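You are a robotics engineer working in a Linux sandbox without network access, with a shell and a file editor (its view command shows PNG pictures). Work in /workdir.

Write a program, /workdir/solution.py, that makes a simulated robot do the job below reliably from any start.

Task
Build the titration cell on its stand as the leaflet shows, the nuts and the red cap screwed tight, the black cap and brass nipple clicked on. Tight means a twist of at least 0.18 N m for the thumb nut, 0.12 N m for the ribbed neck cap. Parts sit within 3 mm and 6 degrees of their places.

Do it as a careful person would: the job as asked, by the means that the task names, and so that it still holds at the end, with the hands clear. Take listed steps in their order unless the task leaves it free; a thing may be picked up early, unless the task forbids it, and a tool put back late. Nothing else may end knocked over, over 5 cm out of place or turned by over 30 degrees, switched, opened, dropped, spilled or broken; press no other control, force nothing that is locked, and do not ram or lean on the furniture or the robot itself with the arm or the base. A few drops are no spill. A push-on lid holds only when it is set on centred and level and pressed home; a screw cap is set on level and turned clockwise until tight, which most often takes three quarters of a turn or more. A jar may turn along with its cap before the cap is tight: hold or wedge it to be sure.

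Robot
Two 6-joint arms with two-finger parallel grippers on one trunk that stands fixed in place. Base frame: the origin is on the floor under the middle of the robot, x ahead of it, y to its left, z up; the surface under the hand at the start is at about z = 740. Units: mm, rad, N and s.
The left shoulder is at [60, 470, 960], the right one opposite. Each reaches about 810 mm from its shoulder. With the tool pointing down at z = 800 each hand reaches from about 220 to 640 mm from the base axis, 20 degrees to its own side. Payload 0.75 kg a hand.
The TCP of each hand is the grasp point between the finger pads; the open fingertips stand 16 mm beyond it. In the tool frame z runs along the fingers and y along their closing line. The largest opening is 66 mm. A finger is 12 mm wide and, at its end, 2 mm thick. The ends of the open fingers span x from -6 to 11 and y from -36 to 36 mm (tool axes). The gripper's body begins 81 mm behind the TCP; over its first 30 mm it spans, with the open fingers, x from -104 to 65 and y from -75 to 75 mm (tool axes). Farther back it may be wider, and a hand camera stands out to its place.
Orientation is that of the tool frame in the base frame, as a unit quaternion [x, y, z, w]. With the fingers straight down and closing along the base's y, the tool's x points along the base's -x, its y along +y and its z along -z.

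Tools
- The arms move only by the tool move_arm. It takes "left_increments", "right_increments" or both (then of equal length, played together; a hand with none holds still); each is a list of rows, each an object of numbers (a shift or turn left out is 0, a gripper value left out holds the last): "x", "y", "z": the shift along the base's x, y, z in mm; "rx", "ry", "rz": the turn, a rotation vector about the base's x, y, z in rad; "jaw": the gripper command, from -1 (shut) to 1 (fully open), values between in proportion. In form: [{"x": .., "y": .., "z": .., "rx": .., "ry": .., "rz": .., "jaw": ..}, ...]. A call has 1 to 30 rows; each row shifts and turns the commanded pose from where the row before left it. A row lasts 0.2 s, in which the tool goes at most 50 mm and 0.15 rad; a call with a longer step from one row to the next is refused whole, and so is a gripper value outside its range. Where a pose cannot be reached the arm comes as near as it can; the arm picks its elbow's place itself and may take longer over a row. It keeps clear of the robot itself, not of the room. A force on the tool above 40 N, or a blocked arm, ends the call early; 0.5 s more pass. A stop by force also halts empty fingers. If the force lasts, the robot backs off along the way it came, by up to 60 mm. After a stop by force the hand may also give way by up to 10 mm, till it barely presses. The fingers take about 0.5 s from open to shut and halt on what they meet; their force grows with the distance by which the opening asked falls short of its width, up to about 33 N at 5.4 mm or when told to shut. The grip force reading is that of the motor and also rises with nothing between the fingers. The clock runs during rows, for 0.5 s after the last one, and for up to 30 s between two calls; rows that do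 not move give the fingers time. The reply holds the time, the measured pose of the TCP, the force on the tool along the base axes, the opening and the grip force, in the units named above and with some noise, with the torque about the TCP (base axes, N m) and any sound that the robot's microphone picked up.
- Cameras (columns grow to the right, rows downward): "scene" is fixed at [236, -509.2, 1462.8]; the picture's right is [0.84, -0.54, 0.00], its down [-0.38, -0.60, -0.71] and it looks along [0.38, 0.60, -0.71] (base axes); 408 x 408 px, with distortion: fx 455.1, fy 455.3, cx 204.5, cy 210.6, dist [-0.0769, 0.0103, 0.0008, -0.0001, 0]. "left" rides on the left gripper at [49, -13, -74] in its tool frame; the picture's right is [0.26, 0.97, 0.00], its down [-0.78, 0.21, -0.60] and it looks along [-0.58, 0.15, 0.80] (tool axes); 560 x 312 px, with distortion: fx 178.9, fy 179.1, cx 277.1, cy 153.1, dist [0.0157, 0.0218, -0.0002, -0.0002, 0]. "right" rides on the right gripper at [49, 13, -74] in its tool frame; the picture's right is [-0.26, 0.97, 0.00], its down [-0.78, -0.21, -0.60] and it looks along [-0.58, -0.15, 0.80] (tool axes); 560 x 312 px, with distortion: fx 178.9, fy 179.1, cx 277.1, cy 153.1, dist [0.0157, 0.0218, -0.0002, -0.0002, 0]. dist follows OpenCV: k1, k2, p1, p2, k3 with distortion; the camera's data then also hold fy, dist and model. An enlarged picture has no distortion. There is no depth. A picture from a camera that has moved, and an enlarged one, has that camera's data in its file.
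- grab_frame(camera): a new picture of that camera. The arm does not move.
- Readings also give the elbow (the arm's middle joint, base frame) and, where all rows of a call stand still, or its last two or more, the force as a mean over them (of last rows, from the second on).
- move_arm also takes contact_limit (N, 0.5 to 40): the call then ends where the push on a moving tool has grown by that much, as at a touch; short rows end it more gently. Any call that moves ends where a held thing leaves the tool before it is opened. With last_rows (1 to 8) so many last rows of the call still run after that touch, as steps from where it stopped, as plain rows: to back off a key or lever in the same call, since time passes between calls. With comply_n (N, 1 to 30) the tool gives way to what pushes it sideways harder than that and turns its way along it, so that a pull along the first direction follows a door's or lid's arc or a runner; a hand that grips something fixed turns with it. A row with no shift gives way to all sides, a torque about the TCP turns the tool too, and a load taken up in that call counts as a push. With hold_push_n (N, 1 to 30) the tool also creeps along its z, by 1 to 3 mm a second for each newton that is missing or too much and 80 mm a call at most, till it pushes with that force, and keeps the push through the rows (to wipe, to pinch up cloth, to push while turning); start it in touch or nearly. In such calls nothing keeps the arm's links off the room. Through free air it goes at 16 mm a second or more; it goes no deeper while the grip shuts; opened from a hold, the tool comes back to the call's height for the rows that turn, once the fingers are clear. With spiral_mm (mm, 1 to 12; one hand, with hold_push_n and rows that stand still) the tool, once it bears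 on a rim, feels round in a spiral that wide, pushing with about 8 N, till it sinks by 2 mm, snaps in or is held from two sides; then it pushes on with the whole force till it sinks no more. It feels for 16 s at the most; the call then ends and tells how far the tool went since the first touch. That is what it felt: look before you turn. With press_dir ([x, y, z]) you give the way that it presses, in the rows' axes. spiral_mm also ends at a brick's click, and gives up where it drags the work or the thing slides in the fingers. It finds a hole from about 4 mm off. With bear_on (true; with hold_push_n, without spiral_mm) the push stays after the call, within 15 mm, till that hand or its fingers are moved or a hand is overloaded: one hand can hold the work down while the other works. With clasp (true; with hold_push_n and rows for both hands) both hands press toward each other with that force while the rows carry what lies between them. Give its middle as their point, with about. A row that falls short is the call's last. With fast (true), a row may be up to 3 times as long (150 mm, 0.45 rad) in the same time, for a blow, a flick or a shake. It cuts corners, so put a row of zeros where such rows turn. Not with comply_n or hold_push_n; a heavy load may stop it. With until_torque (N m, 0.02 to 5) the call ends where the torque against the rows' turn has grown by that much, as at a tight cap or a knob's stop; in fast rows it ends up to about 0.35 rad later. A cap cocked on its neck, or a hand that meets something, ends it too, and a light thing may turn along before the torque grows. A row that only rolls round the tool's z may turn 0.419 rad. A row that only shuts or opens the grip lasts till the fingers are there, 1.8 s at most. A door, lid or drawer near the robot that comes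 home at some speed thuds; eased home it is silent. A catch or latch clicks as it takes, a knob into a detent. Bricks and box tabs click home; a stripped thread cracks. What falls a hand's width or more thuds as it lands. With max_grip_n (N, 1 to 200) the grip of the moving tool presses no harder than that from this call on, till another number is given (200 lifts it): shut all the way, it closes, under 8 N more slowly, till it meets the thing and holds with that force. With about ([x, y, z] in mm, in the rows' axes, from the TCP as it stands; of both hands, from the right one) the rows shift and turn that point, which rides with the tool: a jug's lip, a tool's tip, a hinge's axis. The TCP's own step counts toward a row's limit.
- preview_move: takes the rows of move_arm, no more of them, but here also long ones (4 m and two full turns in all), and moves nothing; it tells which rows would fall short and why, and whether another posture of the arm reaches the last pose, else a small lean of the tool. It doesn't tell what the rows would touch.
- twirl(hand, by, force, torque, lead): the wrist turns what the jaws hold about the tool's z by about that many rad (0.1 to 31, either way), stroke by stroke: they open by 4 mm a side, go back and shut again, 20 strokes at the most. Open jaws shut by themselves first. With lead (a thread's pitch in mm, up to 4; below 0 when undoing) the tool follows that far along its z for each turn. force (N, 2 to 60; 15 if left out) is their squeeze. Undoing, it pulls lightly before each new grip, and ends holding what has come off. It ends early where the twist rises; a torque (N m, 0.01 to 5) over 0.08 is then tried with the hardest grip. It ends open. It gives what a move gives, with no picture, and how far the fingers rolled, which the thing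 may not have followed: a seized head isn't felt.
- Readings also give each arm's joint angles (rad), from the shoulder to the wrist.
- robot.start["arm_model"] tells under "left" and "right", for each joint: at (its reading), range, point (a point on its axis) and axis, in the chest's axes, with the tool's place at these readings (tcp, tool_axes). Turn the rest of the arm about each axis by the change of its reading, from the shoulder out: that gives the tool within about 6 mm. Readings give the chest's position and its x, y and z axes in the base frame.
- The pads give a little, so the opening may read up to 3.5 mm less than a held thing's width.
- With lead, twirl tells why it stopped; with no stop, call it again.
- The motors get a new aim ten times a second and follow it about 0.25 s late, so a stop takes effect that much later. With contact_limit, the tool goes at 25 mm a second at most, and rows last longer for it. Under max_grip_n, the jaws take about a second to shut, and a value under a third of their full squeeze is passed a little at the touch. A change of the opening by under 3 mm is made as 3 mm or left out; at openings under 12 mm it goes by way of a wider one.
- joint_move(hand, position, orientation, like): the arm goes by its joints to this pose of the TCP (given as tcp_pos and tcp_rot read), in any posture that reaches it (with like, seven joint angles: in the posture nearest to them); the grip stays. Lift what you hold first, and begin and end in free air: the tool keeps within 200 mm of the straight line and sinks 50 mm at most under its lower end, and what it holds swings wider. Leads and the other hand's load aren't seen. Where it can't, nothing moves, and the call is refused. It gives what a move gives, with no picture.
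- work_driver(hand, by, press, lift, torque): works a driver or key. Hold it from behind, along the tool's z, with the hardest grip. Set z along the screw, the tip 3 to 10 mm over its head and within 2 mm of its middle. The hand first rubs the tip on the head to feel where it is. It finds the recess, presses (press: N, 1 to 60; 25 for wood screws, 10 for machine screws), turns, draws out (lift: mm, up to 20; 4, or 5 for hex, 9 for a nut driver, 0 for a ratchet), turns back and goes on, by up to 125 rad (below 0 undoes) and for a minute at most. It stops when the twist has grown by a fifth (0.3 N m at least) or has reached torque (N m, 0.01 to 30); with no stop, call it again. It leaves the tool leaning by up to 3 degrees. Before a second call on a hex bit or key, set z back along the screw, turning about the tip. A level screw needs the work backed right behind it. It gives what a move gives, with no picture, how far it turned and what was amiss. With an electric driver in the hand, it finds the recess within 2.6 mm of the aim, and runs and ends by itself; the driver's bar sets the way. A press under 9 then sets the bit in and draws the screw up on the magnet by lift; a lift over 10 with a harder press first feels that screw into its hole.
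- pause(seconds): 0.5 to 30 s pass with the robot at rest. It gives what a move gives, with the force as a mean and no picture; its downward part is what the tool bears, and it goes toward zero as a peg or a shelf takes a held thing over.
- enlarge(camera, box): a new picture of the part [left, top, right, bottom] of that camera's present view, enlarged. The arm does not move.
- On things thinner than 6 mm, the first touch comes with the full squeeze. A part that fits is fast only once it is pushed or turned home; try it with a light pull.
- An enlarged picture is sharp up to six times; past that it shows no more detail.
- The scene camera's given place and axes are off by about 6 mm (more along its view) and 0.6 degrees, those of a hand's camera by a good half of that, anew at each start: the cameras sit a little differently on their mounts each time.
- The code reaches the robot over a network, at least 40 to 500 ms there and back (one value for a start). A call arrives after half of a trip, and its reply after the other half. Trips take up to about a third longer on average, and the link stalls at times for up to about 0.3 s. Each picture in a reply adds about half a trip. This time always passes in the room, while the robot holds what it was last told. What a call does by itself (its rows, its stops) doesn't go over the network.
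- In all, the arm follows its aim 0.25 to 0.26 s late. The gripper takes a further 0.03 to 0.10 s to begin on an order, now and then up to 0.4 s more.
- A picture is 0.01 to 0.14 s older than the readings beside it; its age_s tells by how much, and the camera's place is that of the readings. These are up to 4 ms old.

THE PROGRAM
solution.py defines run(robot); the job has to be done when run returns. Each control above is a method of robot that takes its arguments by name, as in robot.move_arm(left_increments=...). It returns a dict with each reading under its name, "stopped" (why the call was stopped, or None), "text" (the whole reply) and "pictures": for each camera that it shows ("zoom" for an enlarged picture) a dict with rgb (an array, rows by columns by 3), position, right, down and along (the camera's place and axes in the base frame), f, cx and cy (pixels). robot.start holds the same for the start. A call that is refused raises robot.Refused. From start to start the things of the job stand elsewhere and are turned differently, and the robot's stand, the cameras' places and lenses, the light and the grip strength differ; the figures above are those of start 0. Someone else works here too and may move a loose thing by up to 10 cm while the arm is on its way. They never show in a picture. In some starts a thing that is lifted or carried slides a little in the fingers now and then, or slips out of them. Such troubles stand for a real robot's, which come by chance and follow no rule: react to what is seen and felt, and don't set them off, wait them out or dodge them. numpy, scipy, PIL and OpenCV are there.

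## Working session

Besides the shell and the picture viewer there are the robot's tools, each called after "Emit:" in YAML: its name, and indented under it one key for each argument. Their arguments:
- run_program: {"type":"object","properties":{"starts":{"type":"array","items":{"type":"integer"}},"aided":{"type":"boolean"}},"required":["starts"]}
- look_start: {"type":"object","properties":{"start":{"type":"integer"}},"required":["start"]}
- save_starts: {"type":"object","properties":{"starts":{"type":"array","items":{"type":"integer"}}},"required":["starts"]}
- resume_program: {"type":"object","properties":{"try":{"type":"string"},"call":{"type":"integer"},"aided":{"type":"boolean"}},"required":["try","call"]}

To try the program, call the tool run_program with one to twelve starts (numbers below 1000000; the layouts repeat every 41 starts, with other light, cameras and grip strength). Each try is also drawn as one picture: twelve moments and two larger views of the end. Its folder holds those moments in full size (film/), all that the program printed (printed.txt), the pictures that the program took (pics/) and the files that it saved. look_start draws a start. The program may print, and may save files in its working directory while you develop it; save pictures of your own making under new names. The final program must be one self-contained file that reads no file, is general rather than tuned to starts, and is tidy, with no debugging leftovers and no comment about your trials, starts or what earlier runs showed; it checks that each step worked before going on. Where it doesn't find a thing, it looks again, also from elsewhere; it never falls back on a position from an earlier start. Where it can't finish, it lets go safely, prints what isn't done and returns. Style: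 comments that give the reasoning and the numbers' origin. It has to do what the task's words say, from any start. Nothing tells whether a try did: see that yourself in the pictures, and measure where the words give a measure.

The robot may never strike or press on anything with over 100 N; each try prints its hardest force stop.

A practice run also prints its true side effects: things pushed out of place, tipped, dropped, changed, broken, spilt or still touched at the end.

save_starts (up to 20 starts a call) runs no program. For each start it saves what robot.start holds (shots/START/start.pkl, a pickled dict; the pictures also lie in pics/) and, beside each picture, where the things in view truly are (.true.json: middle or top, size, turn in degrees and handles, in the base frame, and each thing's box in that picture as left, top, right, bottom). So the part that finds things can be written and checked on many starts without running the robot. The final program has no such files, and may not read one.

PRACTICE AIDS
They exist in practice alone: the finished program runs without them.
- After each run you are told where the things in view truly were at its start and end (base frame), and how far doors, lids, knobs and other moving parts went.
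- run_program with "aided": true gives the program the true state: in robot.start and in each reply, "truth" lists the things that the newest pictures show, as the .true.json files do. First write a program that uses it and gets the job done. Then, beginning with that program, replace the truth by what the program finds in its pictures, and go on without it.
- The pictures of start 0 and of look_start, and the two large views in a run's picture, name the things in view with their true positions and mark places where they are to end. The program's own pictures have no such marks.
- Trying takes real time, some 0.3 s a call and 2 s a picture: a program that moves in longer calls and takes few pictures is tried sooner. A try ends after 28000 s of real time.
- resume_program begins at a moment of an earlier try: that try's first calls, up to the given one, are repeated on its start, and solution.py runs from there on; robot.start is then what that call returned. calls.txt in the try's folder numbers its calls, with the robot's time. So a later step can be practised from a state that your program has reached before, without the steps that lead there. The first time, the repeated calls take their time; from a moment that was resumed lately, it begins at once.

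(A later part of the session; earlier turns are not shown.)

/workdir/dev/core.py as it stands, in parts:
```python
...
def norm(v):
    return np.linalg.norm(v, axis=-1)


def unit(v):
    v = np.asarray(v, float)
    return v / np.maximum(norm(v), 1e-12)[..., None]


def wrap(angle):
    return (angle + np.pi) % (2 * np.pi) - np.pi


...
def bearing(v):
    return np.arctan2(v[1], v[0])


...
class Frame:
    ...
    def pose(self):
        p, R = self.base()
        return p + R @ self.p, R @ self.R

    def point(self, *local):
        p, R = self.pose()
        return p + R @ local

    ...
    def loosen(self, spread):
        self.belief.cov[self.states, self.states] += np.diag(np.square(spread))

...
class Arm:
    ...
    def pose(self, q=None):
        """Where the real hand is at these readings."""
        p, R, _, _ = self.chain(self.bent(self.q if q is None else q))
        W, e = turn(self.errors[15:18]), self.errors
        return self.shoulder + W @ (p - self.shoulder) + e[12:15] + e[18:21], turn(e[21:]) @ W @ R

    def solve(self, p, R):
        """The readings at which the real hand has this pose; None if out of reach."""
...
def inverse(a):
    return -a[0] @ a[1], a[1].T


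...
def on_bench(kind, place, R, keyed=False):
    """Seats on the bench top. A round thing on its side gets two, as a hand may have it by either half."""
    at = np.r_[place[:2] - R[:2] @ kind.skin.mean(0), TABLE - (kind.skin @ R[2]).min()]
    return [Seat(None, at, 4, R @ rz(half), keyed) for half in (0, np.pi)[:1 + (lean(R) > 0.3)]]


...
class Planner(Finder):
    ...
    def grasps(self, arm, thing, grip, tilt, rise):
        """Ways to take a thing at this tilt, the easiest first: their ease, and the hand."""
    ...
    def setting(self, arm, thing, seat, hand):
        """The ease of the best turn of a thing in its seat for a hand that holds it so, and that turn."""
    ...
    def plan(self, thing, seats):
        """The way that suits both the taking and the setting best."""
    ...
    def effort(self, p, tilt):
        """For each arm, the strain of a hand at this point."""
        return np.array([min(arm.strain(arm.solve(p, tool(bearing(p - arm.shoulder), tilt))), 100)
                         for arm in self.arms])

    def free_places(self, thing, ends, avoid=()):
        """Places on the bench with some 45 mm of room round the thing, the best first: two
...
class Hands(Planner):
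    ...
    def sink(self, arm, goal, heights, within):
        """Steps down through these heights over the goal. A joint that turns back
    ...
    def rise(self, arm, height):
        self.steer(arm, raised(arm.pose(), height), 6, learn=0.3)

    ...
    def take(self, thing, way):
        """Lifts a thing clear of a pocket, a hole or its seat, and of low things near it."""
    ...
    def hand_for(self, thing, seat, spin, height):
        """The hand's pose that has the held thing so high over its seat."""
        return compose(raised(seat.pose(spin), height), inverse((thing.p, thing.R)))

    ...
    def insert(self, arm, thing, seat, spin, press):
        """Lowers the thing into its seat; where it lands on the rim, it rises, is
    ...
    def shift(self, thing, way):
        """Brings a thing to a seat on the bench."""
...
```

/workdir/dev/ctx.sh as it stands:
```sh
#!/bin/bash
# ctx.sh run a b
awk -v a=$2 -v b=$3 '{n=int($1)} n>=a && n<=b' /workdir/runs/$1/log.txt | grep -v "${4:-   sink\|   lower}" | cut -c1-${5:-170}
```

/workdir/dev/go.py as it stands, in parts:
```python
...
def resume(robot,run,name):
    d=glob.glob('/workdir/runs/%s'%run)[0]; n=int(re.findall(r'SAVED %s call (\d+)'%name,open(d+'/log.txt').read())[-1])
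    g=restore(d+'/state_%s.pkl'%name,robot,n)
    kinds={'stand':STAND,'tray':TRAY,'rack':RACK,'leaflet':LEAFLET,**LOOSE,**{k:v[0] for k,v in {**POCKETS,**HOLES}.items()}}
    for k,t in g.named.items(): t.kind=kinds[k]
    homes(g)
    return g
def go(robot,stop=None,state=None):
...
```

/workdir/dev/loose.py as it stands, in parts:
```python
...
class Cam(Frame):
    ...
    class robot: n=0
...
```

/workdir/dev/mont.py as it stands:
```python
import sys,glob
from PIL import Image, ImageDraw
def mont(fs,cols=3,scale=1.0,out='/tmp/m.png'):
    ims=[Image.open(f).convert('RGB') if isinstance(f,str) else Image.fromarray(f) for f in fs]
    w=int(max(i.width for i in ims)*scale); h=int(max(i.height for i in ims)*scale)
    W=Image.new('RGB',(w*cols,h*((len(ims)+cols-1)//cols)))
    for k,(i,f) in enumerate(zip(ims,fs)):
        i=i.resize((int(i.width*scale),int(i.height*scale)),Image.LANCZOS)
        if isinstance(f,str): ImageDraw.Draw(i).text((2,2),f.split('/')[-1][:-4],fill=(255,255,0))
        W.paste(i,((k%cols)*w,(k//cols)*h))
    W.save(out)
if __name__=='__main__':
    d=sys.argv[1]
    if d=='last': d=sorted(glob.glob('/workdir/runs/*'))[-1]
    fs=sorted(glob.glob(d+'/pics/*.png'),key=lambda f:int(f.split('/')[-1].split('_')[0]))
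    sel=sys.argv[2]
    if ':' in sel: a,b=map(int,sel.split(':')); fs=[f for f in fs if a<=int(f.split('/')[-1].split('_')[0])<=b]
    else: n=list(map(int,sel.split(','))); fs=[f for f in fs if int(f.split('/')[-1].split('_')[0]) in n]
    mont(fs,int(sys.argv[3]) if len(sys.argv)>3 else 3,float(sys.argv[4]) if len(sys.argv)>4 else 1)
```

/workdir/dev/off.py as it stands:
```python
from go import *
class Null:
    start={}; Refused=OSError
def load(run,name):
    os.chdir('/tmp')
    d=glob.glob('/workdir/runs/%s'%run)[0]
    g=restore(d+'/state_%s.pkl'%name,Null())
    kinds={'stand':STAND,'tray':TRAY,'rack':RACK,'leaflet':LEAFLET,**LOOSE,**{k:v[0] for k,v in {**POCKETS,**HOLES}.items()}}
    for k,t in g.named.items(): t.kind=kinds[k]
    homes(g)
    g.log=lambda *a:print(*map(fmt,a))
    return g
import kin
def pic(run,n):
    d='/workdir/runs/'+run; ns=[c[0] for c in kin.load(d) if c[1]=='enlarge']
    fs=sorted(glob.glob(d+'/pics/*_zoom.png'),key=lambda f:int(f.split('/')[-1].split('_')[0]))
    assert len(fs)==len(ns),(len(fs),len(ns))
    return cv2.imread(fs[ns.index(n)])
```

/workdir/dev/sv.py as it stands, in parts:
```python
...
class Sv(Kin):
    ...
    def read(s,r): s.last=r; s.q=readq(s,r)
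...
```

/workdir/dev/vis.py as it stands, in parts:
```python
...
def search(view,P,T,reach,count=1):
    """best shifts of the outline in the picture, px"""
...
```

Emit:
run_program:
  starts: [41,48,54,56,59,60,83,88]

```text
start 41: the program ran to its end; ended at 738 s after 381 calls; force stops 0; side effects: none; picture: runs/059_start41/film.png
truly, at the start (base frame, mm): cell stand middle [466.0, 80.0, 813.0], turned -92.0 degrees; cell cup middle [625.0, 138.0, 777.0], turned -81.0 degrees; cell gasket middle [417.0, 219.0, 745.0], turned -93.0 degrees; cell head middle [358.0, 355.0, 754.0], turned -86.0 degrees; spacer middle [514.0, -58.0, 784.0], turned -90.0 degrees; spacer middle [514.0, -113.0, 784.0], turned -90.0 degrees; small stir bar middle [514.0, -168.0, 756.0], turned -90.0 degrees; joint sleeve middle [459.0, -58.0, 754.0], turned -90.0 degrees; joint sleeve middle [459.0, -113.0, 754.0], turned -90.0 degrees; joint sleeve middle [459.0, -168.0, 754.0], turned -90.0 degrees; septum plug middle [460.0, -223.0, 751.0], turned -90.0 degrees; generator electrode middle [653.0, -80.0, 806.0], turned -90.0 degrees; indicator electrode middle [653.0, -180.0, 810.0], turned -90.0 degrees; gas inlet middle [653.0, -30.0, 807.0], turned -90.0 degrees; bead tube middle [653.0, -130.0, 848.0], turned -90.0 degrees; vent stopper middle [515.0, -223.0, 754.0], turned -90.0 degrees
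truly, at the end (base frame, mm): cell stand middle [378.0, 80.0, 813.0], turned -93.0 degrees; cell cup middle [377.0, 80.0, 817.0], turned -82.0 degrees; cell gasket middle [378.0, 79.0, 854.0], turned -104.0 degrees; cell head middle [378.0, 80.0, 873.0], turned -93.0 degrees; spacer middle [381.0, 136.0, 820.0], turned -30.0 degrees; spacer middle [375.0, 25.0, 820.0], turned -71.0 degrees; joint sleeve middle [458.0, -58.0, 754.0], turned -89.0 degrees; joint sleeve middle [458.0, -113.0, 754.0], turned -89.0 degrees; joint sleeve middle [459.0, -168.0, 754.0], turned -89.0 degrees; septum plug middle [459.0, -223.0, 751.0], turned -89.0 degrees; generator electrode middle [653.0, -80.0, 806.0], turned -90.0 degrees; indicator electrode middle [653.0, -180.0, 810.0], turned -90.0 degrees; gas inlet middle [653.0, -30.0, 807.0], turned -90.0 degrees; bead tube middle [653.0, -130.0, 848.0], turned -90.0 degrees; thumb nut middle [617.0, 226.0, 748.0], turned -121.0 degrees; thumb nut middle [522.0, 317.0, 748.0], turned -73.0 degrees
stopped after head

start 48: the program ran to its end; ended at 891 s after 442 calls; force stops 0; side effects: none; picture: runs/059_start48/film.png
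truly, at the start (base frame, mm): cell stand middle [476.0, 52.0, 813.0], turned -86.0 degrees; cell cup middle [651.0, 153.0, 777.0], turned -70.0 degrees; cell gasket middle [409.0, 198.0, 745.0], turned -123.0 degrees; cell head middle [427.0, 414.0, 754.0], turned -68.0 degrees; spacer middle [539.0, -112.0, 784.0], turned -93.0 degrees; spacer middle [536.0, -167.0, 784.0], turned -93.0 degrees; small stir bar middle [533.0, -222.0, 756.0], turned -93.0 degrees; joint sleeve middle [484.0, -109.0, 754.0], turned -93.0 degrees; joint sleeve middle [481.0, -164.0, 754.0], turned -93.0 degrees; joint sleeve middle [478.0, -219.0, 754.0], turned -93.0 degrees; septum plug middle [475.0, -274.0, 751.0], turned -93.0 degrees; generator electrode middle [658.0, -130.0, 806.0], turned -93.0 degrees; indicator electrode middle [652.0, -230.0, 810.0], turned -93.0 degrees; gas inlet middle [661.0, -80.0, 807.0], turned -93.0 degrees; bead tube middle [655.0, -180.0, 848.0], turned -93.0 degrees; vent stopper middle [530.0, -277.0, 754.0], turned -93.0 degrees
truly, at the end (base frame, mm): cell stand middle [369.0, -2.0, 813.0], turned -89.0 degrees; cell cup middle [370.0, -1.0, 817.0], turned -81.0 degrees; cell gasket middle [369.0, -2.0, 854.0], turned 179.0 degrees; cell head middle [369.0, -1.0, 873.0], turned -89.0 degrees; spacer middle [369.0, 54.0, 820.0], turned -58.0 degrees; spacer middle [370.0, -56.0, 820.0], turned -74.0 degrees; small stir bar middle [370.0, 2.0, 788.0], turned -176.0 degrees; joint sleeve middle [484.0, -109.0, 754.0], turned -93.0 degrees; joint sleeve middle [481.0, -164.0, 754.0], turned -93.0 degrees; joint sleeve middle [478.0, -219.0, 754.0], turned -93.0 degrees; septum plug middle [476.0, -274.0, 751.0], turned -93.0 degrees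; generator electrode middle [658.0, -130.0, 806.0], turned -93.0 degrees; indicator electrode middle [652.0, -230.0, 810.0], turned -93.0 degrees; gas inlet middle [661.0, -80.0, 807.0], turned -93.0 degrees; bead tube middle [655.0, -180.0, 848.0], turned -93.0 degrees; vent stopper middle [530.0, -277.0, 754.0], turned -93.0 degrees
stopped after head

start 54: the program ran to its end; ended at 779 s after 424 calls; force stops 0; side effects: none; picture: runs/059_start54/film.png
truly, at the start (base frame, mm): cell stand middle [501.0, 68.0, 813.0], turned -110.0 degrees; cell cup middle [650.0, 174.0, 777.0], turned -82.0 degrees; cell gasket middle [394.0, 240.0, 745.0], turned -97.0 degrees; cell head middle [363.0, 391.0, 754.0], turned -79.0 degrees; spacer middle [443.0, -77.0, 784.0], turned -73.0 degrees; spacer middle [459.0, -129.0, 784.0], turned -73.0 degrees; small stir bar middle [475.0, -182.0, 756.0], turned -73.0 degrees; joint sleeve middle [390.0, -93.0, 754.0], turned -73.0 degrees; joint sleeve middle [407.0, -145.0, 754.0], turned -73.0 degrees; joint sleeve middle [423.0, -198.0, 754.0], turned -73.0 degrees; septum plug middle [439.0, -250.0, 751.0], turned -73.0 degrees; generator electrode middle [661.0, -170.0, 806.0], turned -94.0 degrees; indicator electrode middle [654.0, -270.0, 810.0], turned -94.0 degrees; gas inlet middle [664.0, -121.0, 807.0], turned -94.0 degrees; bead tube middle [657.0, -220.0, 848.0], turned -94.0 degrees; vent stopper middle [491.0, -234.0, 754.0], turned -73.0 degrees
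truly, at the end (base frame, mm): cell stand middle [427.0, 94.0, 813.0], turned -109.0 degrees; cell cup middle [427.0, 94.0, 817.0], turned -74.0 degrees; cell gasket middle [394.0, 240.0, 745.0], turned -97.0 degrees; cell head middle [363.0, 391.0, 754.0], turned -79.0 degrees; spacer middle [444.0, 147.0, 820.0], turned -96.0 degrees; spacer middle [409.0, 42.0, 820.0], turned -98.0 degrees; small stir bar middle [297.0, 1.0, 744.0], turned 30.0 degrees; joint sleeve middle [389.0, -93.0, 754.0], turned -73.0 degrees; joint sleeve middle [405.0, -146.0, 754.0], turned -73.0 degrees; joint sleeve middle [421.0, -198.0, 754.0], turned -73.0 degrees; septum plug middle [437.0, -251.0, 751.0], turned -73.0 degrees; generator electrode middle [661.0, -170.0, 806.0], turned -94.0 degrees; indicator electrode middle [654.0, -270.0, 810.0], turned -94.0 degrees; gas inlet middle [664.0, -121.0, 807.0], turned -94.0 degrees; bead tube middle [657.0, -220.0, 848.0], turned -94.0 degrees; vent stopper middle [489.0, -235.0, 754.0], turned -73.0 degrees
FAILED after ['cup'] Trouble('no hand can bring the stir bar to its place')

start 56: the program ran to its end; ended at 887 s after 425 calls; force stops 0; side effects: none; picture: runs/059_start56/film.png
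truly, at the start (base frame, mm): cell stand middle [441.0, 78.0, 813.0], turned -87.0 degrees; cell cup middle [632.0, 236.0, 777.0], turned -86.0 degrees; cell gasket middle [389.0, 232.0, 745.0], turned -93.0 degrees; cell head middle [396.0, 368.0, 754.0], turned -98.0 degrees; spacer middle [383.0, -81.0, 784.0], turned -70.0 degrees; spacer middle [402.0, -133.0, 784.0], turned -70.0 degrees; small stir bar middle [421.0, -185.0, 756.0], turned -70.0 degrees; joint sleeve middle [331.0, -101.0, 754.0], turned -70.0 degrees; joint sleeve middle [351.0, -152.0, 754.0], turned -70.0 degrees; joint sleeve middle [370.0, -204.0, 754.0], turned -70.0 degrees; septum plug middle [389.0, -255.0, 751.0], turned -70.0 degrees; generator electrode middle [610.0, -72.0, 806.0], turned -70.0 degrees; indicator electrode middle [645.0, -166.0, 810.0], turned -70.0 degrees; gas inlet middle [593.0, -25.0, 807.0], turned -70.0 degrees; bead tube middle [627.0, -119.0, 848.0], turned -70.0 degrees; vent stopper middle [441.0, -236.0, 754.0], turned -70.0 degrees
truly, at the end (base frame, mm): cell stand middle [399.0, 98.0, 813.0], turned -94.0 degrees; cell cup middle [398.0, 98.0, 817.0], turned -71.0 degrees; cell gasket middle [398.0, 98.0, 854.0], turned -103.0 degrees; cell head middle [513.0, 173.0, 751.0], turned -63.0 degrees; spacer middle [403.0, 153.0, 820.0], turned -53.0 degrees; spacer middle [395.0, 43.0, 820.0], turned -98.0 degrees; joint sleeve middle [331.0, -101.0, 754.0], turned -70.0 degrees; joint sleeve middle [351.0, -152.0, 754.0], turned -70.0 degrees; joint sleeve middle [370.0, -204.0, 754.0], turned -70.0 degrees; septum plug middle [389.0, -255.0, 751.0], turned -70.0 degrees; generator electrode middle [610.0, -72.0, 806.0], turned -70.0 degrees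; indicator electrode middle [645.0, -166.0, 810.0], turned -70.0 degrees; gas inlet middle [593.0, -25.0, 807.0], turned -70.0 degrees; bead tube middle [627.0, -119.0, 848.0], turned -70.0 degrees; vent stopper middle [441.0, -236.0, 754.0], turned -70.0 degrees; thumb nut middle [519.0, 324.0, 748.0], turned -126.0 degrees
FAILED after ['gasket'] Trouble('the head is nowhere to be seen')

start 59: the program ran to its end; ended at 1108 s after 650 calls; force stops 0; side effects: none; picture: runs/059_start59/film.png
truly, at the start (base frame, mm): cell stand middle [448.0, 64.0, 813.0], turned -84.0 degrees; cell cup middle [584.0, 106.0, 777.0], turned -70.0 degrees; cell gasket middle [361.0, 222.0, 745.0], turned -54.0 degrees; cell head middle [477.0, 392.0, 754.0], turned -113.0 degrees; spacer middle [496.0, -102.0, 784.0], turned -104.0 degrees; spacer middle [483.0, -156.0, 784.0], turned -104.0 degrees; small stir bar middle [470.0, -209.0, 756.0], turned -104.0 degrees; joint sleeve middle [443.0, -89.0, 754.0], turned -104.0 degrees; joint sleeve middle [430.0, -143.0, 754.0], turned -104.0 degrees; joint sleeve middle [417.0, -196.0, 754.0], turned -104.0 degrees; septum plug middle [404.0, -250.0, 751.0], turned -104.0 degrees; generator electrode middle [625.0, -98.0, 806.0], turned -102.0 degrees; indicator electrode middle [604.0, -196.0, 810.0], turned -102.0 degrees; gas inlet middle [635.0, -49.0, 807.0], turned -102.0 degrees; bead tube middle [615.0, -147.0, 848.0], turned -102.0 degrees; vent stopper middle [458.0, -263.0, 754.0], turned -104.0 degrees
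truly, at the end (base frame, mm): cell stand middle [365.0, 28.0, 813.0], turned -86.0 degrees; cell cup middle [365.0, 27.0, 817.0], turned -89.0 degrees; cell gasket middle [366.0, 27.0, 854.0], turned -67.0 degrees; cell head middle [365.0, 27.0, 873.0], turned -86.0 degrees; spacer middle [360.0, 83.0, 820.0], turned -106.0 degrees; spacer middle [369.0, -28.0, 820.0], turned -84.0 degrees; small stir bar middle [366.0, 30.0, 788.0], turned -12.0 degrees; joint sleeve middle [442.0, -90.0, 754.0], turned -104.0 degrees; joint sleeve middle [429.0, -144.0, 754.0], turned -104.0 degrees; joint sleeve middle [417.0, -197.0, 754.0], turned -104.0 degrees; septum plug middle [404.0, -250.0, 751.0], turned -104.0 degrees; generator electrode middle [625.0, -98.0, 806.0], turned -102.0 degrees; indicator electrode middle [604.0, -196.0, 810.0], turned -102.0 degrees; gas inlet middle [635.0, -49.0, 807.0], turned -102.0 degrees; bead tube middle [615.0, -147.0, 848.0], turned -102.0 degrees; vent stopper middle [457.0, -263.0, 754.0], turned -104.0 degrees
stopped after head

start 60: the program ran to its end; ended at 395 s after 191 calls; force stops 0; side effects: none; picture: runs/059_start60/film.png
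truly, at the start (base frame, mm): cell stand middle [487.0, 62.0, 813.0], turned -104.0 degrees; cell cup middle [616.0, 232.0, 777.0], turned -113.0 degrees; cell gasket middle [402.0, 228.0, 745.0], turned -64.0 degrees; cell head middle [381.0, 397.0, 754.0], turned -98.0 degrees; spacer middle [467.0, -105.0, 784.0], turned -96.0 degrees; spacer middle [462.0, -160.0, 784.0], turned -96.0 degrees; small stir bar middle [457.0, -214.0, 756.0], turned -96.0 degrees; joint sleeve middle [413.0, -99.0, 754.0], turned -96.0 degrees; joint sleeve middle [407.0, -154.0, 754.0], turned -96.0 degrees; joint sleeve middle [402.0, -209.0, 754.0], turned -96.0 degrees; septum plug middle [397.0, -264.0, 751.0], turned -96.0 degrees; generator electrode middle [598.0, -163.0, 806.0], turned -75.0 degrees; indicator electrode middle [623.0, -260.0, 810.0], turned -75.0 degrees; gas inlet middle [585.0, -115.0, 807.0], turned -75.0 degrees; bead tube middle [611.0, -211.0, 848.0], turned -75.0 degrees; vent stopper middle [451.0, -269.0, 754.0], turned -96.0 degrees
truly, at the end (base frame, mm): cell stand middle [410.0, 93.0, 813.0], turned -107.0 degrees; cell cup middle [616.0, 232.0, 777.0], turned -113.0 degrees; cell gasket middle [402.0, 228.0, 745.0], turned -64.0 degrees; cell head middle [381.0, 397.0, 754.0], turned -98.0 degrees; spacer middle [469.0, -96.0, 784.0], turned -97.0 degrees; spacer middle [463.0, -151.0, 784.0], turned -97.0 degrees; small stir bar middle [456.0, -205.0, 756.0], turned -93.0 degrees; joint sleeve middle [415.0, -89.0, 754.0], turned -98.0 degrees; joint sleeve middle [408.0, -144.0, 754.0], turned -97.0 degrees; joint sleeve middle [402.0, -198.0, 754.0], turned -97.0 degrees; septum plug middle [394.0, -254.0, 752.0], turned -83.0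 degrees; generator electrode middle [598.0, -163.0, 806.0], turned -75.0 degrees; indicator electrode middle [623.0, -260.0, 810.0], turned -75.0 degrees; gas inlet middle [585.0, -115.0, 807.0], turned -75.0 degrees; bead tube middle [611.0, -211.0, 848.0], turned -75.0 degrees; vent stopper middle [450.0, -260.0, 754.0], turned -95.0 degrees
FAILED after ['stand'] Trouble('no hand can bring the first spacer to its place')

start 83: the program ran to its end; ended at 1079 s after 508 calls; force stops 0; side effects: none; picture: runs/059_start83/film.png
truly, at the start (base frame, mm): cell stand middle [447.0, 98.0, 813.0], turned -92.0 degrees; cell cup middle [583.0, 144.0, 777.0], turned -68.0 degrees; cell gasket middle [412.0, 250.0, 745.0], turned -103.0 degrees; cell head middle [463.0, 417.0, 754.0], turned -85.0 degrees; spacer middle [475.0, -70.0, 784.0], turned -107.0 degrees; spacer middle [460.0, -123.0, 784.0], turned -107.0 degrees; small stir bar middle [444.0, -176.0, 756.0], turned -107.0 degrees; joint sleeve middle [422.0, -55.0, 754.0], turned -107.0 degrees; joint sleeve middle [407.0, -108.0, 754.0], turned -107.0 degrees; joint sleeve middle [391.0, -160.0, 754.0], turned -107.0 degrees; septum plug middle [376.0, -213.0, 751.0], turned -107.0 degrees; generator electrode middle [644.0, -132.0, 806.0], turned -105.0 degrees; indicator electrode middle [618.0, -228.0, 810.0], turned -105.0 degrees; gas inlet middle [657.0, -84.0, 807.0], turned -105.0 degrees; bead tube middle [631.0, -180.0, 848.0], turned -105.0 degrees; vent stopper middle [428.0, -229.0, 754.0], turned -107.0 degrees
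truly, at the end (base frame, mm): cell stand middle [398.0, 97.0, 813.0], turned -88.0 degrees; cell cup middle [397.0, 97.0, 817.0], turned -126.0 degrees; cell gasket middle [399.0, 97.0, 854.0], turned -125.0 degrees; cell head middle [398.0, 98.0, 873.0], turned -89.0 degrees; spacer middle [396.0, 152.0, 820.0], turned -136.0 degrees; spacer middle [399.0, 43.0, 820.0], turned -132.0 degrees; small stir bar middle [397.0, 94.0, 788.0], turned -1.0 degrees; joint sleeve middle [422.0, -54.0, 754.0], turned -106.0 degrees; joint sleeve middle [407.0, -107.0, 754.0], turned -106.0 degrees; joint sleeve middle [391.0, -160.0, 754.0], turned -106.0 degrees; septum plug middle [376.0, -213.0, 751.0], turned -106.0 degrees; generator electrode middle [644.0, -132.0, 806.0], turned -105.0 degrees; indicator electrode middle [618.0, -228.0, 810.0], turned -105.0 degrees; gas inlet middle [657.0, -84.0, 807.0], turned -105.0 degrees; bead tube middle [631.0, -180.0, 848.0], turned -105.0 degrees; vent stopper middle [428.0, -228.0, 754.0], turned -106.0 degrees
stopped after head

start 88: the program ran to its end; ended at 674 s after 389 calls; force stops 1, the hardest at 40 N; side effects: none; picture: runs/059_start88/film.png
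truly, at the start (base frame, mm): cell stand middle [475.0, 91.0, 813.0], turned -88.0 degrees; cell cup middle [630.0, 108.0, 777.0], turned -63.0 degrees; cell gasket middle [338.0, 206.0, 745.0], turned -52.0 degrees; cell head middle [387.0, 375.0, 754.0], turned -81.0 degrees; spacer middle [399.0, -101.0, 784.0], turned -60.0 degrees; spacer middle [426.0, -149.0, 784.0], turned -60.0 degrees; joint sleeve middle [351.0, -129.0, 754.0], turned -60.0 degrees; joint sleeve middle [379.0, -176.0, 754.0], turned -60.0 degrees; joint sleeve middle [406.0, -224.0, 754.0], turned -60.0 degrees; septum plug middle [433.0, -272.0, 751.0], turned -60.0 degrees; generator electrode middle [579.0, -182.0, 806.0], turned -94.0 degrees; indicator electrode middle [571.0, -282.0, 810.0], turned -94.0 degrees; gas inlet middle [582.0, -132.0, 807.0], turned -94.0 degrees; bead tube middle [575.0, -232.0, 848.0], turned -94.0 degrees; vent stopper middle [481.0, -245.0, 754.0], turned -60.0 degrees; thumb nut middle [560.0, 344.0, 748.0], turned -101.0 degrees
truly, at the end (base frame, mm): cell stand middle [370.0, 30.0, 813.0], turned -79.0 degrees; cell cup middle [369.0, 29.0, 817.0], turned -67.0 degrees; cell gasket middle [370.0, 29.0, 854.0], turned -62.0 degrees; cell head middle [370.0, 29.0, 873.0], turned -79.0 degrees; spacer middle [359.0, 83.0, 820.0], turned -102.0 degrees; spacer middle [381.0, -24.0, 820.0], turned -49.0 degrees; small stir bar middle [371.0, 28.0, 788.0], turned 11.0 degrees; joint sleeve middle [351.0, -129.0, 754.0], turned -60.0 degrees; joint sleeve middle [378.0, -177.0, 754.0], turned -60.0 degrees; joint sleeve middle [405.0, -225.0, 754.0], turned -60.0 degrees; septum plug middle [433.0, -272.0, 751.0], turned -60.0 degrees; generator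 electrode middle [579.0, -182.0, 806.0], turned -94.0 degrees; indicator electrode middle [571.0, -282.0, 810.0], turned -94.0 degrees; gas inlet middle [582.0, -132.0, 807.0], turned -94.0 degrees; bead tube middle [575.0, -232.0, 848.0], turned -94.0 degrees; vent stopper middle [481.0, -245.0, 754.0], turned -60.0 degrees
stopped after head
```

```bash
cd /workdir && python3 dev/sm.py 059 | cut -c1-900; grep -h "bar at\|SEATED bar\|INJECT" runs/059*/log.txt | cut -c1-100
```

```text
059_start41 stir_bar@264(59) plan stir bar (-1,right,46) (-9,left,100); plan stir bar (-8,left,100) (6,left,100) (-9,left,100); plan stir bar (-1,left,100); bar [3.5 0.2 7.5] 0.71 | gasket@314(50) 278 LOST gasket it slipped out of the left hand | head@381(67) 328 TEXT heard: thud; 328 LOST head it slipped out of the left hand
059_start48 stir_bar@289(83) plan stir bar (0,right,57) (-9,right,100); plan stir bar (-9,right,100) (6,right,90) (-9,right,100); plan stir bar (10,right,100) (-9,right,100); plan stir bar (-9,right,80) (6,right,90) (-9,right,100); plan stir bar (-3,right,79); bar [-3.8  0.7  7.5] 1.04 | gasket@376(87) 303 TEXT heard: thud; 303 LOST gasket it slipped out of the left hand | head@442(66) 391 TEXT heard: thud; 391 LOST head it slipped out of the left hand
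059_start54 first_spacer@149(56) | failed@422(196) plan stir bar (0,right,57) (-10,left,100); plan stir bar (-15,left,79) (6,left,89) (-9,left,100); plan stir bar (6,left,90) (-9,left,100); plan stir bar (6,left,89) (-9,left,100); plan stir bar (6,left,90) (-9,left,100); plan stir bar (6,left,90) (-9,left,100); plan stir bar (6,left,90) (-9,left,100); plan stir bar (6,left,89) (-9,left,100); 422 FAILED
059_start56 stir_bar@250(57) plan stir bar (0,right,57) (-9,left,100); plan stir bar (-9,left,100) (6,left,90) (-9,left,100); plan stir bar (-2,left,100); bar [0.7 1.  7.5] -1.88 | failed@424(146) 294 LOST head it slipped out of the left hand; 424 FAILED
059_start59 stir_bar@268(60) plan stir bar (0,right,57) (-9,right,100); plan stir bar (-9,right,80) (6,right,90) (-9,right,100); plan stir bar (-3,right,80); bar [-2.8  0.2  7.5] 0.30 | gasket@573(305) 281 LOST gasket it slipped out of the left hand; 436 LOST gasket it does not go into its place | head@650(77) 586 LOST head it slipped out of the left hand
059_start60 failed@190(51) 142 LOST first spacer it is not where it was; plan first spacer (-4,right,49); 179 LOST first spacer the fingers missed it; plan first spacer; 190 FAILED
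059_start83 stir_bar@391(153) plan stir bar (0,right,57) (-9,left,80); plan stir bar (-8,left,80) (6,left,90) (-8,left,80); plan stir bar (11,left,80) (-8,left,80); plan stir bar (7,left,90) (-8,left,80); plan stir bar (7,left,90) (-8,left,80); plan stir bar (7,left,90) (-8,left,80); plan stir bar (-8,left,80) (7,left,90) (-8,left,80); plan stir bar (-1,left,80); bar [2.8 0.3 7.5] 0.39 | gasket@441(50) 404 LOST gasket it slipped out of the left hand | head@508(67) 454 LOST head it slipped out of the left hand
059_start88 stir_bar@266(54) plan stir bar (0,right,46) (-11,right,80); 234 TEXT stopped in row 1 (right hand): the force on the tool passed i; plan stir bar (-10,right,100) (4,right,90) (-10,right,80); plan stir bar (-3,right,100); bar [0.5 1.1 7.5] -0.19 | gasket@315(49) 278 TEXT heard: thud; 278 LOST gasket it slipped out of the left hand | head@389(74) 328 LOST head it slipped out of the left hand
258 bar at [ 0.2 -0.1 39.2] [-0.7 -0.1  3. ]
264 SEATED bar [3.5 0.2 7.5] 0.71
277 INJECT row 7 of 15
327 INJECT row 4 of 17
283 bar at [-1.1  0.2 39.5] [-6.2 -5.9  3.5]
289 SEATED bar [-3.8  0.7  7.5] 1.04
302 INJECT row 1 of 15
390 INJECT row 14 of 22
244 bar at [ 0.4 -0.9 39.5] [ 0.8 -0.9  2.8]
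250 SEATED bar [0.7 1.  7.5] -1.88
261 INJECT row 1 of 15
293 INJECT row 11 of 17
262 bar at [-0.3  0.7 39.8] [0.1 0.9 3.8]
268 SEATED bar [-2.8  0.2  7.5] 0.30
280 INJECT row 5 of 10
585 INJECT row 9 of 21
385 bar at [ 1.3 -0.3 40.8] [ 1.2 -1.2  8.2]
391 SEATED bar [2.8 0.3 7.5] 0.39
403 INJECT row 2 of 15
453 INJECT row 7 of 19
260 bar at [ 0.2  0.7 39.1] [1.2 1.8 1.8]
266 SEATED bar [0.5 1.1 7.5] -0.19
277 INJECT row 10 of 15
327 INJECT row 1 of 19
```

```bash
cd /workdir && for r in 41 48 56 59 83 88; do n=$(grep "bar at" runs/059_start$r/log.txt | cut -d' ' -f1); echo == $r; dev/ctx.sh 059_start$r $((n-14)) $((n+6)) 'sink [0-9][0-9]\|sink 4\| cup [0-9]' 130; done; cd dev; python3 - <<'E'
import glob,cv2,re
from mont import mont
out=[]
for r in (41,48,59,56):
    d='/workdir/runs/059_start%d'%r; L=open(d+'/log.txt').read()
    n=int(re.search(r'(\d+) bar at',L).group(1))
    ids=[(int(a),int(b)) for a,b in re.findall(r'\n(\d+)\.(\d+) \w+ stir bar',L) if n-14<int(a)<n+8][-4:]
    out+=[cv2.imread(d+'/fits/%04d_%03d.jpg'%i)[...,::-1] for i in (ids[0],ids[2],ids[3])]
mont(out,3,.65)
E
```

```text
== 41
247.110 right stir bar 0.53 [37] d [-0.3 -1.   0.6] [ 0.2 -0.  -0.2] 0.24s
248.112 left stir bar 0.58 [32] d [-0.2  2.2 -0.6] [-0.1 -0.  -0.3] 0.07s
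249.113 left stir bar 0.58 [49] d [ 0.  -0.1 -0. ] [-0.3  0.  -0.1] 0.09s
254    sink 0.0 [ 0.9 -1.   0.5] [-4.2  3.8  0.8]
256    sink 7.0 [0.4 0.5 1. ] [1.2 0.  1.8]
257    sink 3.0 [-0.2 -0.1  0.5] [-0.4 -0.6  1.6]
258    sink 0.0 [ 0.1 -0.2  0.7] [-0.7 -0.1  3. ]
258 bar at [ 0.2 -0.1 39.2] [-0.7 -0.1  3. ]
264.114 left stir bar 0.69 0.61 [ 73 617] d [-0.  -2.3  0.1] [-0.1 -0.   0.7] 0.28s
264 SEATED bar [3.5 0.2 7.5] 0.71
264 SAVED stir_bar call 264
264 plan gasket (8, 'left', 0)
== 48
269.118 right stir bar 0.55 [34] d [-0.3  2.7  1.1] [ 0.7  0.  -1.4] 0.05s
270.119 right stir bar 0.47 [47] d [-0.1  0.2 -0. ] [ 0.5 -0.   0. ] 0.16s
275    sink 0.0 [0.5 2.2 1.4] [-0.7  0.2  1.9]
277    sink 7.0 [2.3 2.  4.2] [1.3 1.1 2.6]
278    sink 3.0 [-0.6  0.4 -1.2] [-4.1 -5.4  1.8]
279    sink 0.0 [-0.1  1.2  0.9] [1.2 2.2 3.7]
281    sink 7.0 [-2.4 -1.7 -3.2] [0.8 1.3 2.5]
282    sink 3.0 [-1.8 -1.3 -0.5] [-3.6 -5.4  1.7]
283    sink 0.0 [-0.4  1.   1. ] [-6.2 -5.9  3.5]
283 bar at [-1.1  0.2 39.5] [-6.2 -5.9  3.5]
289.120 right stir bar 0.59 0.60 [ 73 614] d [0.4 3.5 0.1] [0.1 0.1 1. ] 0.60s
289 SEATED bar [-3.8  0.7  7.5] 1.04
289 SAVED stir_bar call 289
289 plan gasket (8, 'left', 0)
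== 56
231 grasped stir bar 7.00 8.90 [-0.4 -0.4 -0.4] [ 0.2 -1.3  2.9]
232 lifted 7.00 [ 0.2  1.1 -2.7]
232 plan stir bar (-2, 'left', 100)
237.84 right stir bar 0.53 [43] d [ 1.1  2.3 -0.4] [-0.5  0.   0.6] 0.28s
238.86 left stir bar 0.33 [39] d [-0.   0.1 -0. ] [-0.1  0.  -0.1] 0.25s
239.87 left stir bar 0.64 [45] d [-0.5 -4.6  0.8] [-0.3  0.   0.3] 0.25s
244    sink 0.0 [-0.4 -0.8  1. ] [ 0.8 -0.9  2.8]
244 bar at [ 0.4 -0.9 39.5] [ 0.8 -0.9  2.8]
250.88 left stir bar 0.62 0.68 [ 73 605] d [ 0.5  0.5 -0.3] [ 0.   0.1 -1.9] 0.61s
250 SEATED bar [0.7 1.  7.5] -1.88
250 SAVED stir_bar call 250
250 plan gasket (8, 'left', 0)
== 59
251.122 left stir bar 0.62 [48] d [-0.1  0.6  0.6] [-0.5 -0.   0.2] 0.25s
252.124 right stir bar 0.39 [38] d [ 0.4 -0.9 -0.3] [0.4 0.  0.3] 0.24s
253.125 right stir bar 0.53 [56] d [-0.3 -1.5 -0.3] [ 0.2 -0.  -0.4] 0.29s
258    sink 0.0 [-0.7  0.8  1. ] [-0.2 -1.2  3. ]
260    sink 7.0 [-0.6  0.1  1.3] [-0.7 -1.6  0.4]
261    sink 3.0 [-0.   0.1  0. ] [0.9 2.3 2.1]
262    sink 0.0 [0.4 0.7 1.3] [0.1 0.9 3.8]
262 bar at [-0.3  0.7 39.8] [0.1 0.9 3.8]
268.126 right stir bar 0.60 0.67 [ 73 616] d [ 0.3  2.5 -0. ] [ 0.1 -0.   0.3] 0.93s
268 SEATED bar [-2.8  0.2  7.5] 0.30
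268 SAVED stir_bar call 268
268 plan gasket (8, 'left', 0)
== 83
374.158 right stir bar 0.55 [38] d [-0.1  0.3 -1.2] [0.4 0.  0. ] 0.13s
375.160 left stir bar 0.52 [36] d [-0.1 -0.9  1. ] [ 1.6  0.1 -1. ] 0.07s
376.161 left stir bar 0.55 [50] d [ 0.2 -0.2 -0. ] [-0.7  0.  -0.6] 0.16s
381    sink 0.0 [ 0.7 -1.3  2.7] [ 1.7 -1.4  4.5]
383    sink 7.0 [ 2.1 -1.1  0.9] [0.8 0.6 1.3]
384    sink 3.0 [-0.4 -0.4  0.1] [ 1.1 -0.4  4.9]
385    sink 0.0 [ 0.6 -1.   2.3] [ 1.2 -1.2  8.2]
385 bar at [ 1.3 -0.3 40.8] [ 1.2 -1.2  8.2]
391.162 left stir bar 0.61 0.65 [ 73 627] d [ 0.7 -1.9  0. ] [-0.   0.   0.4] 0.25s
391 SEATED bar [2.8 0.3 7.5] 0.39
391 SAVED stir_bar call 391
391 plan gasket (8, 'left', 0)
== 88
246 TEXT stops so far: 1, the hardest at 40 N
247 TEXT stops so far: 1, the hardest at 40 N
248 TEXT stops so far: 1, the hardest at 40 N
248 grasped stir bar 7.10 8.90 [-0.3 -0.6 -0.6] [-0.2 -0.1  1.1]
249 TEXT stops so far: 1, the hardest at 40 N
249 lifted 7.10 [-0.5 -0.1 -3.4]
249 plan stir bar (-3, 'right', 100)
250 TEXT stops so far: 1, the hardest at 40 N
251 TEXT stops so far: 1, the hardest at 40 N
252 TEXT stops so far: 1, the hardest at 40 N
253.110 left stir bar 0.53 [45] d [ 0.7 -1.4 -0.5] [ 0.5  0.1 -0.2] 0.23s
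254.112 right stir bar 0.40 [32] d [-0.3  3.4  0.5] [ 1.7  0.4 -1.7] 0.19s
255.113 right stir bar 0.58 [50] d [-1.2  2.9  0.4] [-0.1 -0.1  0.3] 0.48s
256 TEXT stops so far: 1, the hardest at 40 N
257 TEXT stops so far: 1, the hardest at 40 N
258 TEXT stops so far: 1, the hardest at 40 N
259 TEXT stops so far: 1, the hardest at 40 N
260 TEXT stops so far: 1, the hardest at 40 N
260    sink 0.0 [0.6 0.4 0.6] [1.2 1.8 1.8]
260 bar at [ 0.2  0.7 39.1] [1.2 1.8 1.8]
261 TEXT stops so far: 1, the hardest at 40 N
262 TEXT stops so far: 1, the hardest at 40 N
263 TEXT stops so far: 1, the hardest at 40 N
264 TEXT stops so far: 1, the hardest at 40 N
265 TEXT stops so far: 1, the hardest at 40 N
266.114 right stir bar 0.57 0.68 [ 74 620] d [ 1.1 -0.3  0.2] [ 0.1  0.1 -0.2] 1.39s
266 SEATED bar [0.5 1.1 7.5] -0.19
266 SAVED stir_bar call 266
266 plan gasket (8, 'left', 0)Traceback (most recent call last):
  File "<stdin>", line 8, in <module>
IndexError: list index out of range
```

View /tmp/m.png

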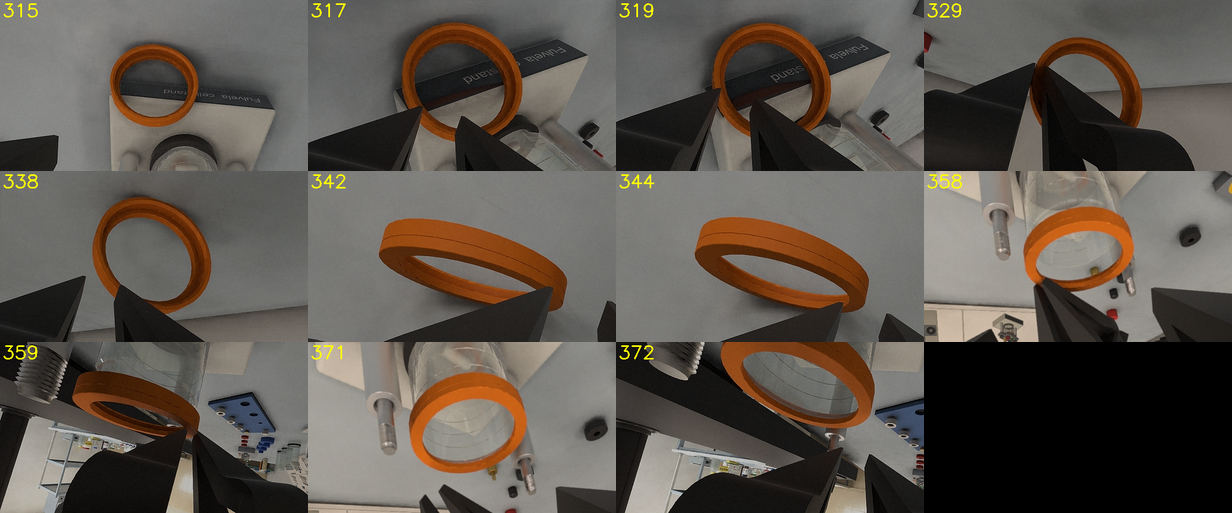

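```bash
cd /workdir/dev; python3 - <<'E'
import glob,cv2,re
from mont import mont
out=[]
for r,ids in ((41,((247,110),(249,113),(264,114))),(56,((237,84),(239,87),(250,88))),(59,((251,122),(253,125),(268,126)))):
    d='/workdir/runs/059_start%d'%r
    for i in ids:
        im=cv2.imread(d+'/fits/%04d_%03d.jpg'%i)[...,::-1]; h,w=im.shape[:2]; out.append(im[40:h-40,120:w-120])
mont(out,3,1.0)
E
cd /workdir; cat > /tmp/t.py <<'E'
import sys; sys.path.insert(0,'/workdir/dev')
from off import *
import kin
for r in (41,48,56,59,83,88):
    g=load('059_start%d'%r,'stir_bar'); bar=g.named['stir bar']; cup=g.named['cup']
    a=max(g.arms,key=lambda a:-norm(a.camera.pose()[0]+230*a.camera.pose()[1]@SIGHT-cup.point(0,0,20)))
    print(r,a.side,bar.point(0,0,12.5)-cup.pose()[0], 'axis',bar.pose()[1][:,2]*10)
E
python3 /tmp/t.py
```

```text
41 left [ 0.  -3.5  7.5] axis [ -0.4 -10.   -0. ]
48 right [0.6 3.8 7.5] axis [  0.3 -10.    0. ]
56 left [ 0.9 -0.7  7.5] axis [-1.  -9.9  0. ]
59 right [0.  2.8 7.5] axis [  0.8 -10.   -0. ]
83 left [ 0.4 -2.8  7.5] axis [-0.4 10.  -0. ]
88 right [ 1.2 -0.3  7.5] axis [-2.   9.8  0. ]
```

View /tmp/m.png

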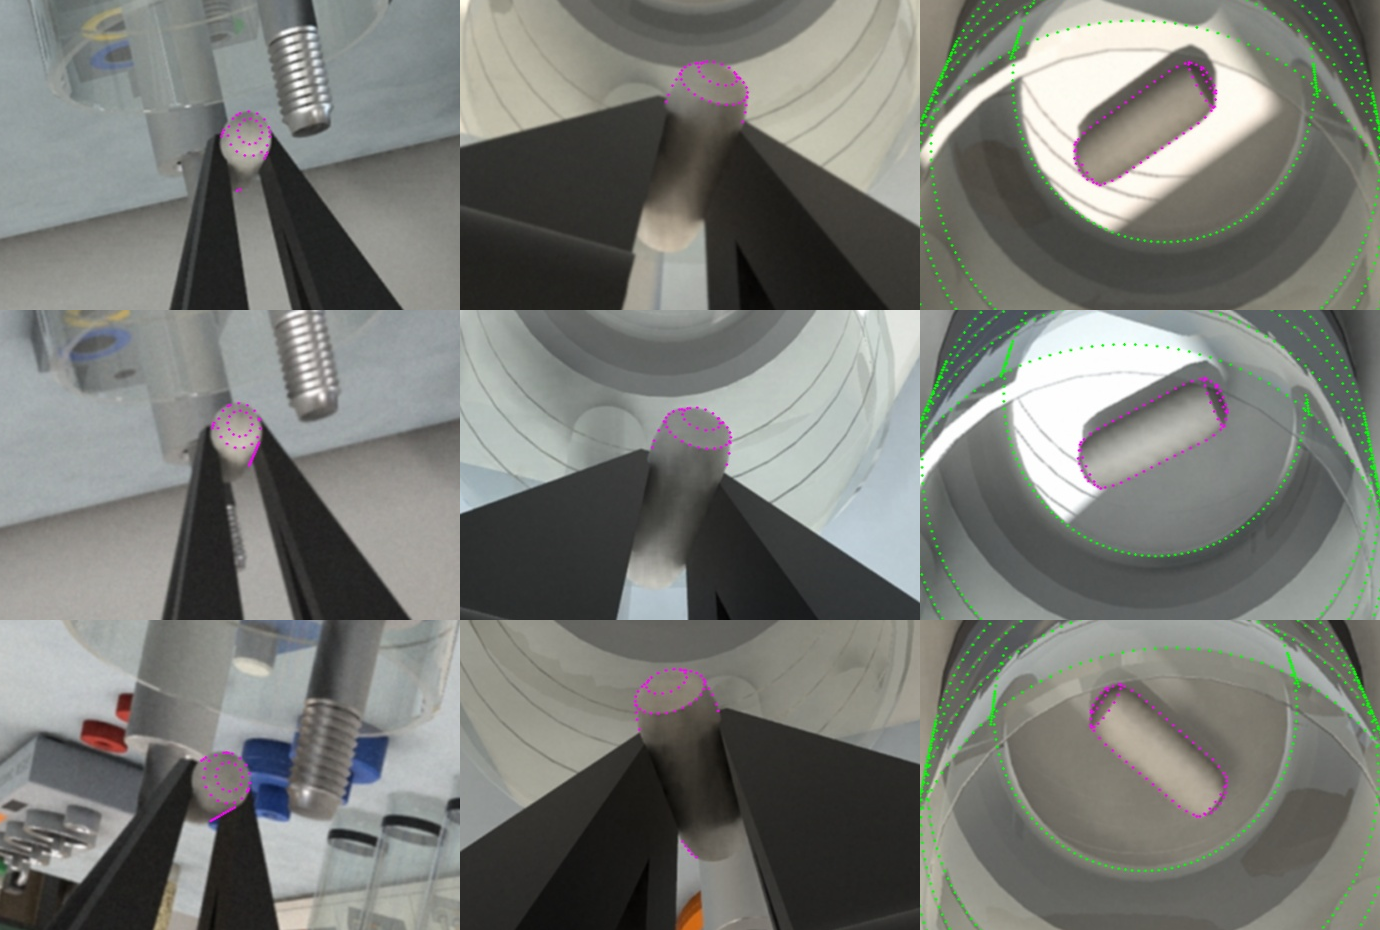

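```bash
cd /workdir && grep "SAVED cup" runs/059_start41/log.txt; cat > solution.py <<'E'
import sys; sys.path.insert(0,'/workdir/dev')
from go import *
def run(robot):
    g=resume(robot,'059_start41','cup'); bar=g.named['stir bar']; arm=g.left
    def true():
        r=robot.enlarge(camera='left',box=[100,0,460,200]); g.robot.n+=0
        return np.array([t.get('middle') for t in r['truth'] if 'stir' in t.get('name','')][0],float)
    place=np.array([380,270,TABLE+5.]); 
    g.things=[t for t in g.things]
    pl=g.free_places(bar,[place])[0]; az=bearing(pl-arm.shoulder); R=rz(az)@ry(np.pi/2)
    for p in g.free_places(bar,[bar.pose()[0],place]):
        az=bearing(p-arm.shoulder); R=rz(az)@ry(np.pi/2)
        w=g.plan(bar,on_bench(bar.kind,p,R))
        if w.arm and g.effort(p+20*EZ,0)[0]<3: pl=p; break
    g.shift(bar,w)
    az=bearing(pl-arm.shoulder); R=rz(az)@ry(np.pi/2); fwd=rz(az)[:,0]
    for i,(tilt,play) in enumerate([(0,4),(10,4),(0,8),(10,8)]*3):
        e,hand=g.grasps(arm,bar,bar.kind.grip,tilt*DEG,30)[0]
        seat=max(on_bench(bar.kind,pl,R,True),key=lambda s:g.setting(arm,bar,s,hand)[0])
        g.take(bar,Way(e,arm,hand,seat)); hold=bar.p.copy(),bar.R.copy()
        spin=g.setting(arm,bar,seat,inverse(hold))[1]
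        g.go(arm,arm.solve(*g.hand_for(bar,seat,spin,60)))
        bar.loosen([3,.1,.5,.005,.03,.005]); g.see(arm.camera,bar); seen=(bar.p+bar.R[:,2]*12.5)-(hold[0]+hold[1][:,2]*12.5); bar.p,bar.R=hold
        g.sink(arm,g.hand_for(bar,seat,spin,36),(20,10,4,0),1.5)
        b0=bar.point(0,0,12.5); t0=true(); a0=bearing(bar.pose()[1][:,2]); hx=arm.pose()[1][:,0]; hy=arm.pose()[1][:,1]; p0=arm.pose()[0]
        arm.jaw(bar.kind.grip.width+play); moved=arm.pose()[0]-p0
        Rb=rz(a0)@ry(np.pi/2); bar.put(None,np.r_[b0[:2],TABLE+4.45]-Rb[:,2]*12.5,Rb,[4,4,.1,0,0,.15]); g.rise(arm,15)
        ok=g.see(arm.camera,bar); t1=true(); b1=bar.point(0,0,12.5)
        print(tilt,play,'hold',hold[0]+hold[1][:,2]*12.5,'seen',seen[[0,2]],'| landed x %.1f y %.1f turn %.0f'%((b1-b0)@unit(hx*[1,1,0]),(b1-b0)@hy,wrap(bearing(bar.pose()[1][:,2])-a0)/DEG),'| true kick %.1f %.1f'%((t1-t0)@unit(hx*[1,1,0]),(t1-t0)@hy),'hand',moved,ok)
E
python3 - <<'E'
import json,glob
print(open(sorted(glob.glob('/workdir/shots/*/pics/*scene*.true.json'))[0]).read()[:400])
E
```

```text
190 SAVED cup_over call 190
205 SAVED cup call 205
{"time_s": 0.0, "things": [{"name": "cell stand", "centre": [466.0, 80.0, 813.0], "size": [150.0, 130.0, 147.0], "yaw": -92.0, "tilt": 0, "foot_top_z": [740.0, 887.0], "box": [98, 176, 187, 281]}, {"name": "cell cup", "centre": [625.0, 138.0, 777.0], "size": [66.0, 66.0, 75.0], "yaw": -81.0, "tilt": 0, "foot_top_z": [740.0, 815.0], "box": [177, 166, 208, 208]}, {"name": "cell gasket", "centre": [4
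```

```bash
cd /workdir && sed -i "s/t.get('middle')/t['centre']/" solution.py
```

```text
(no output)
```

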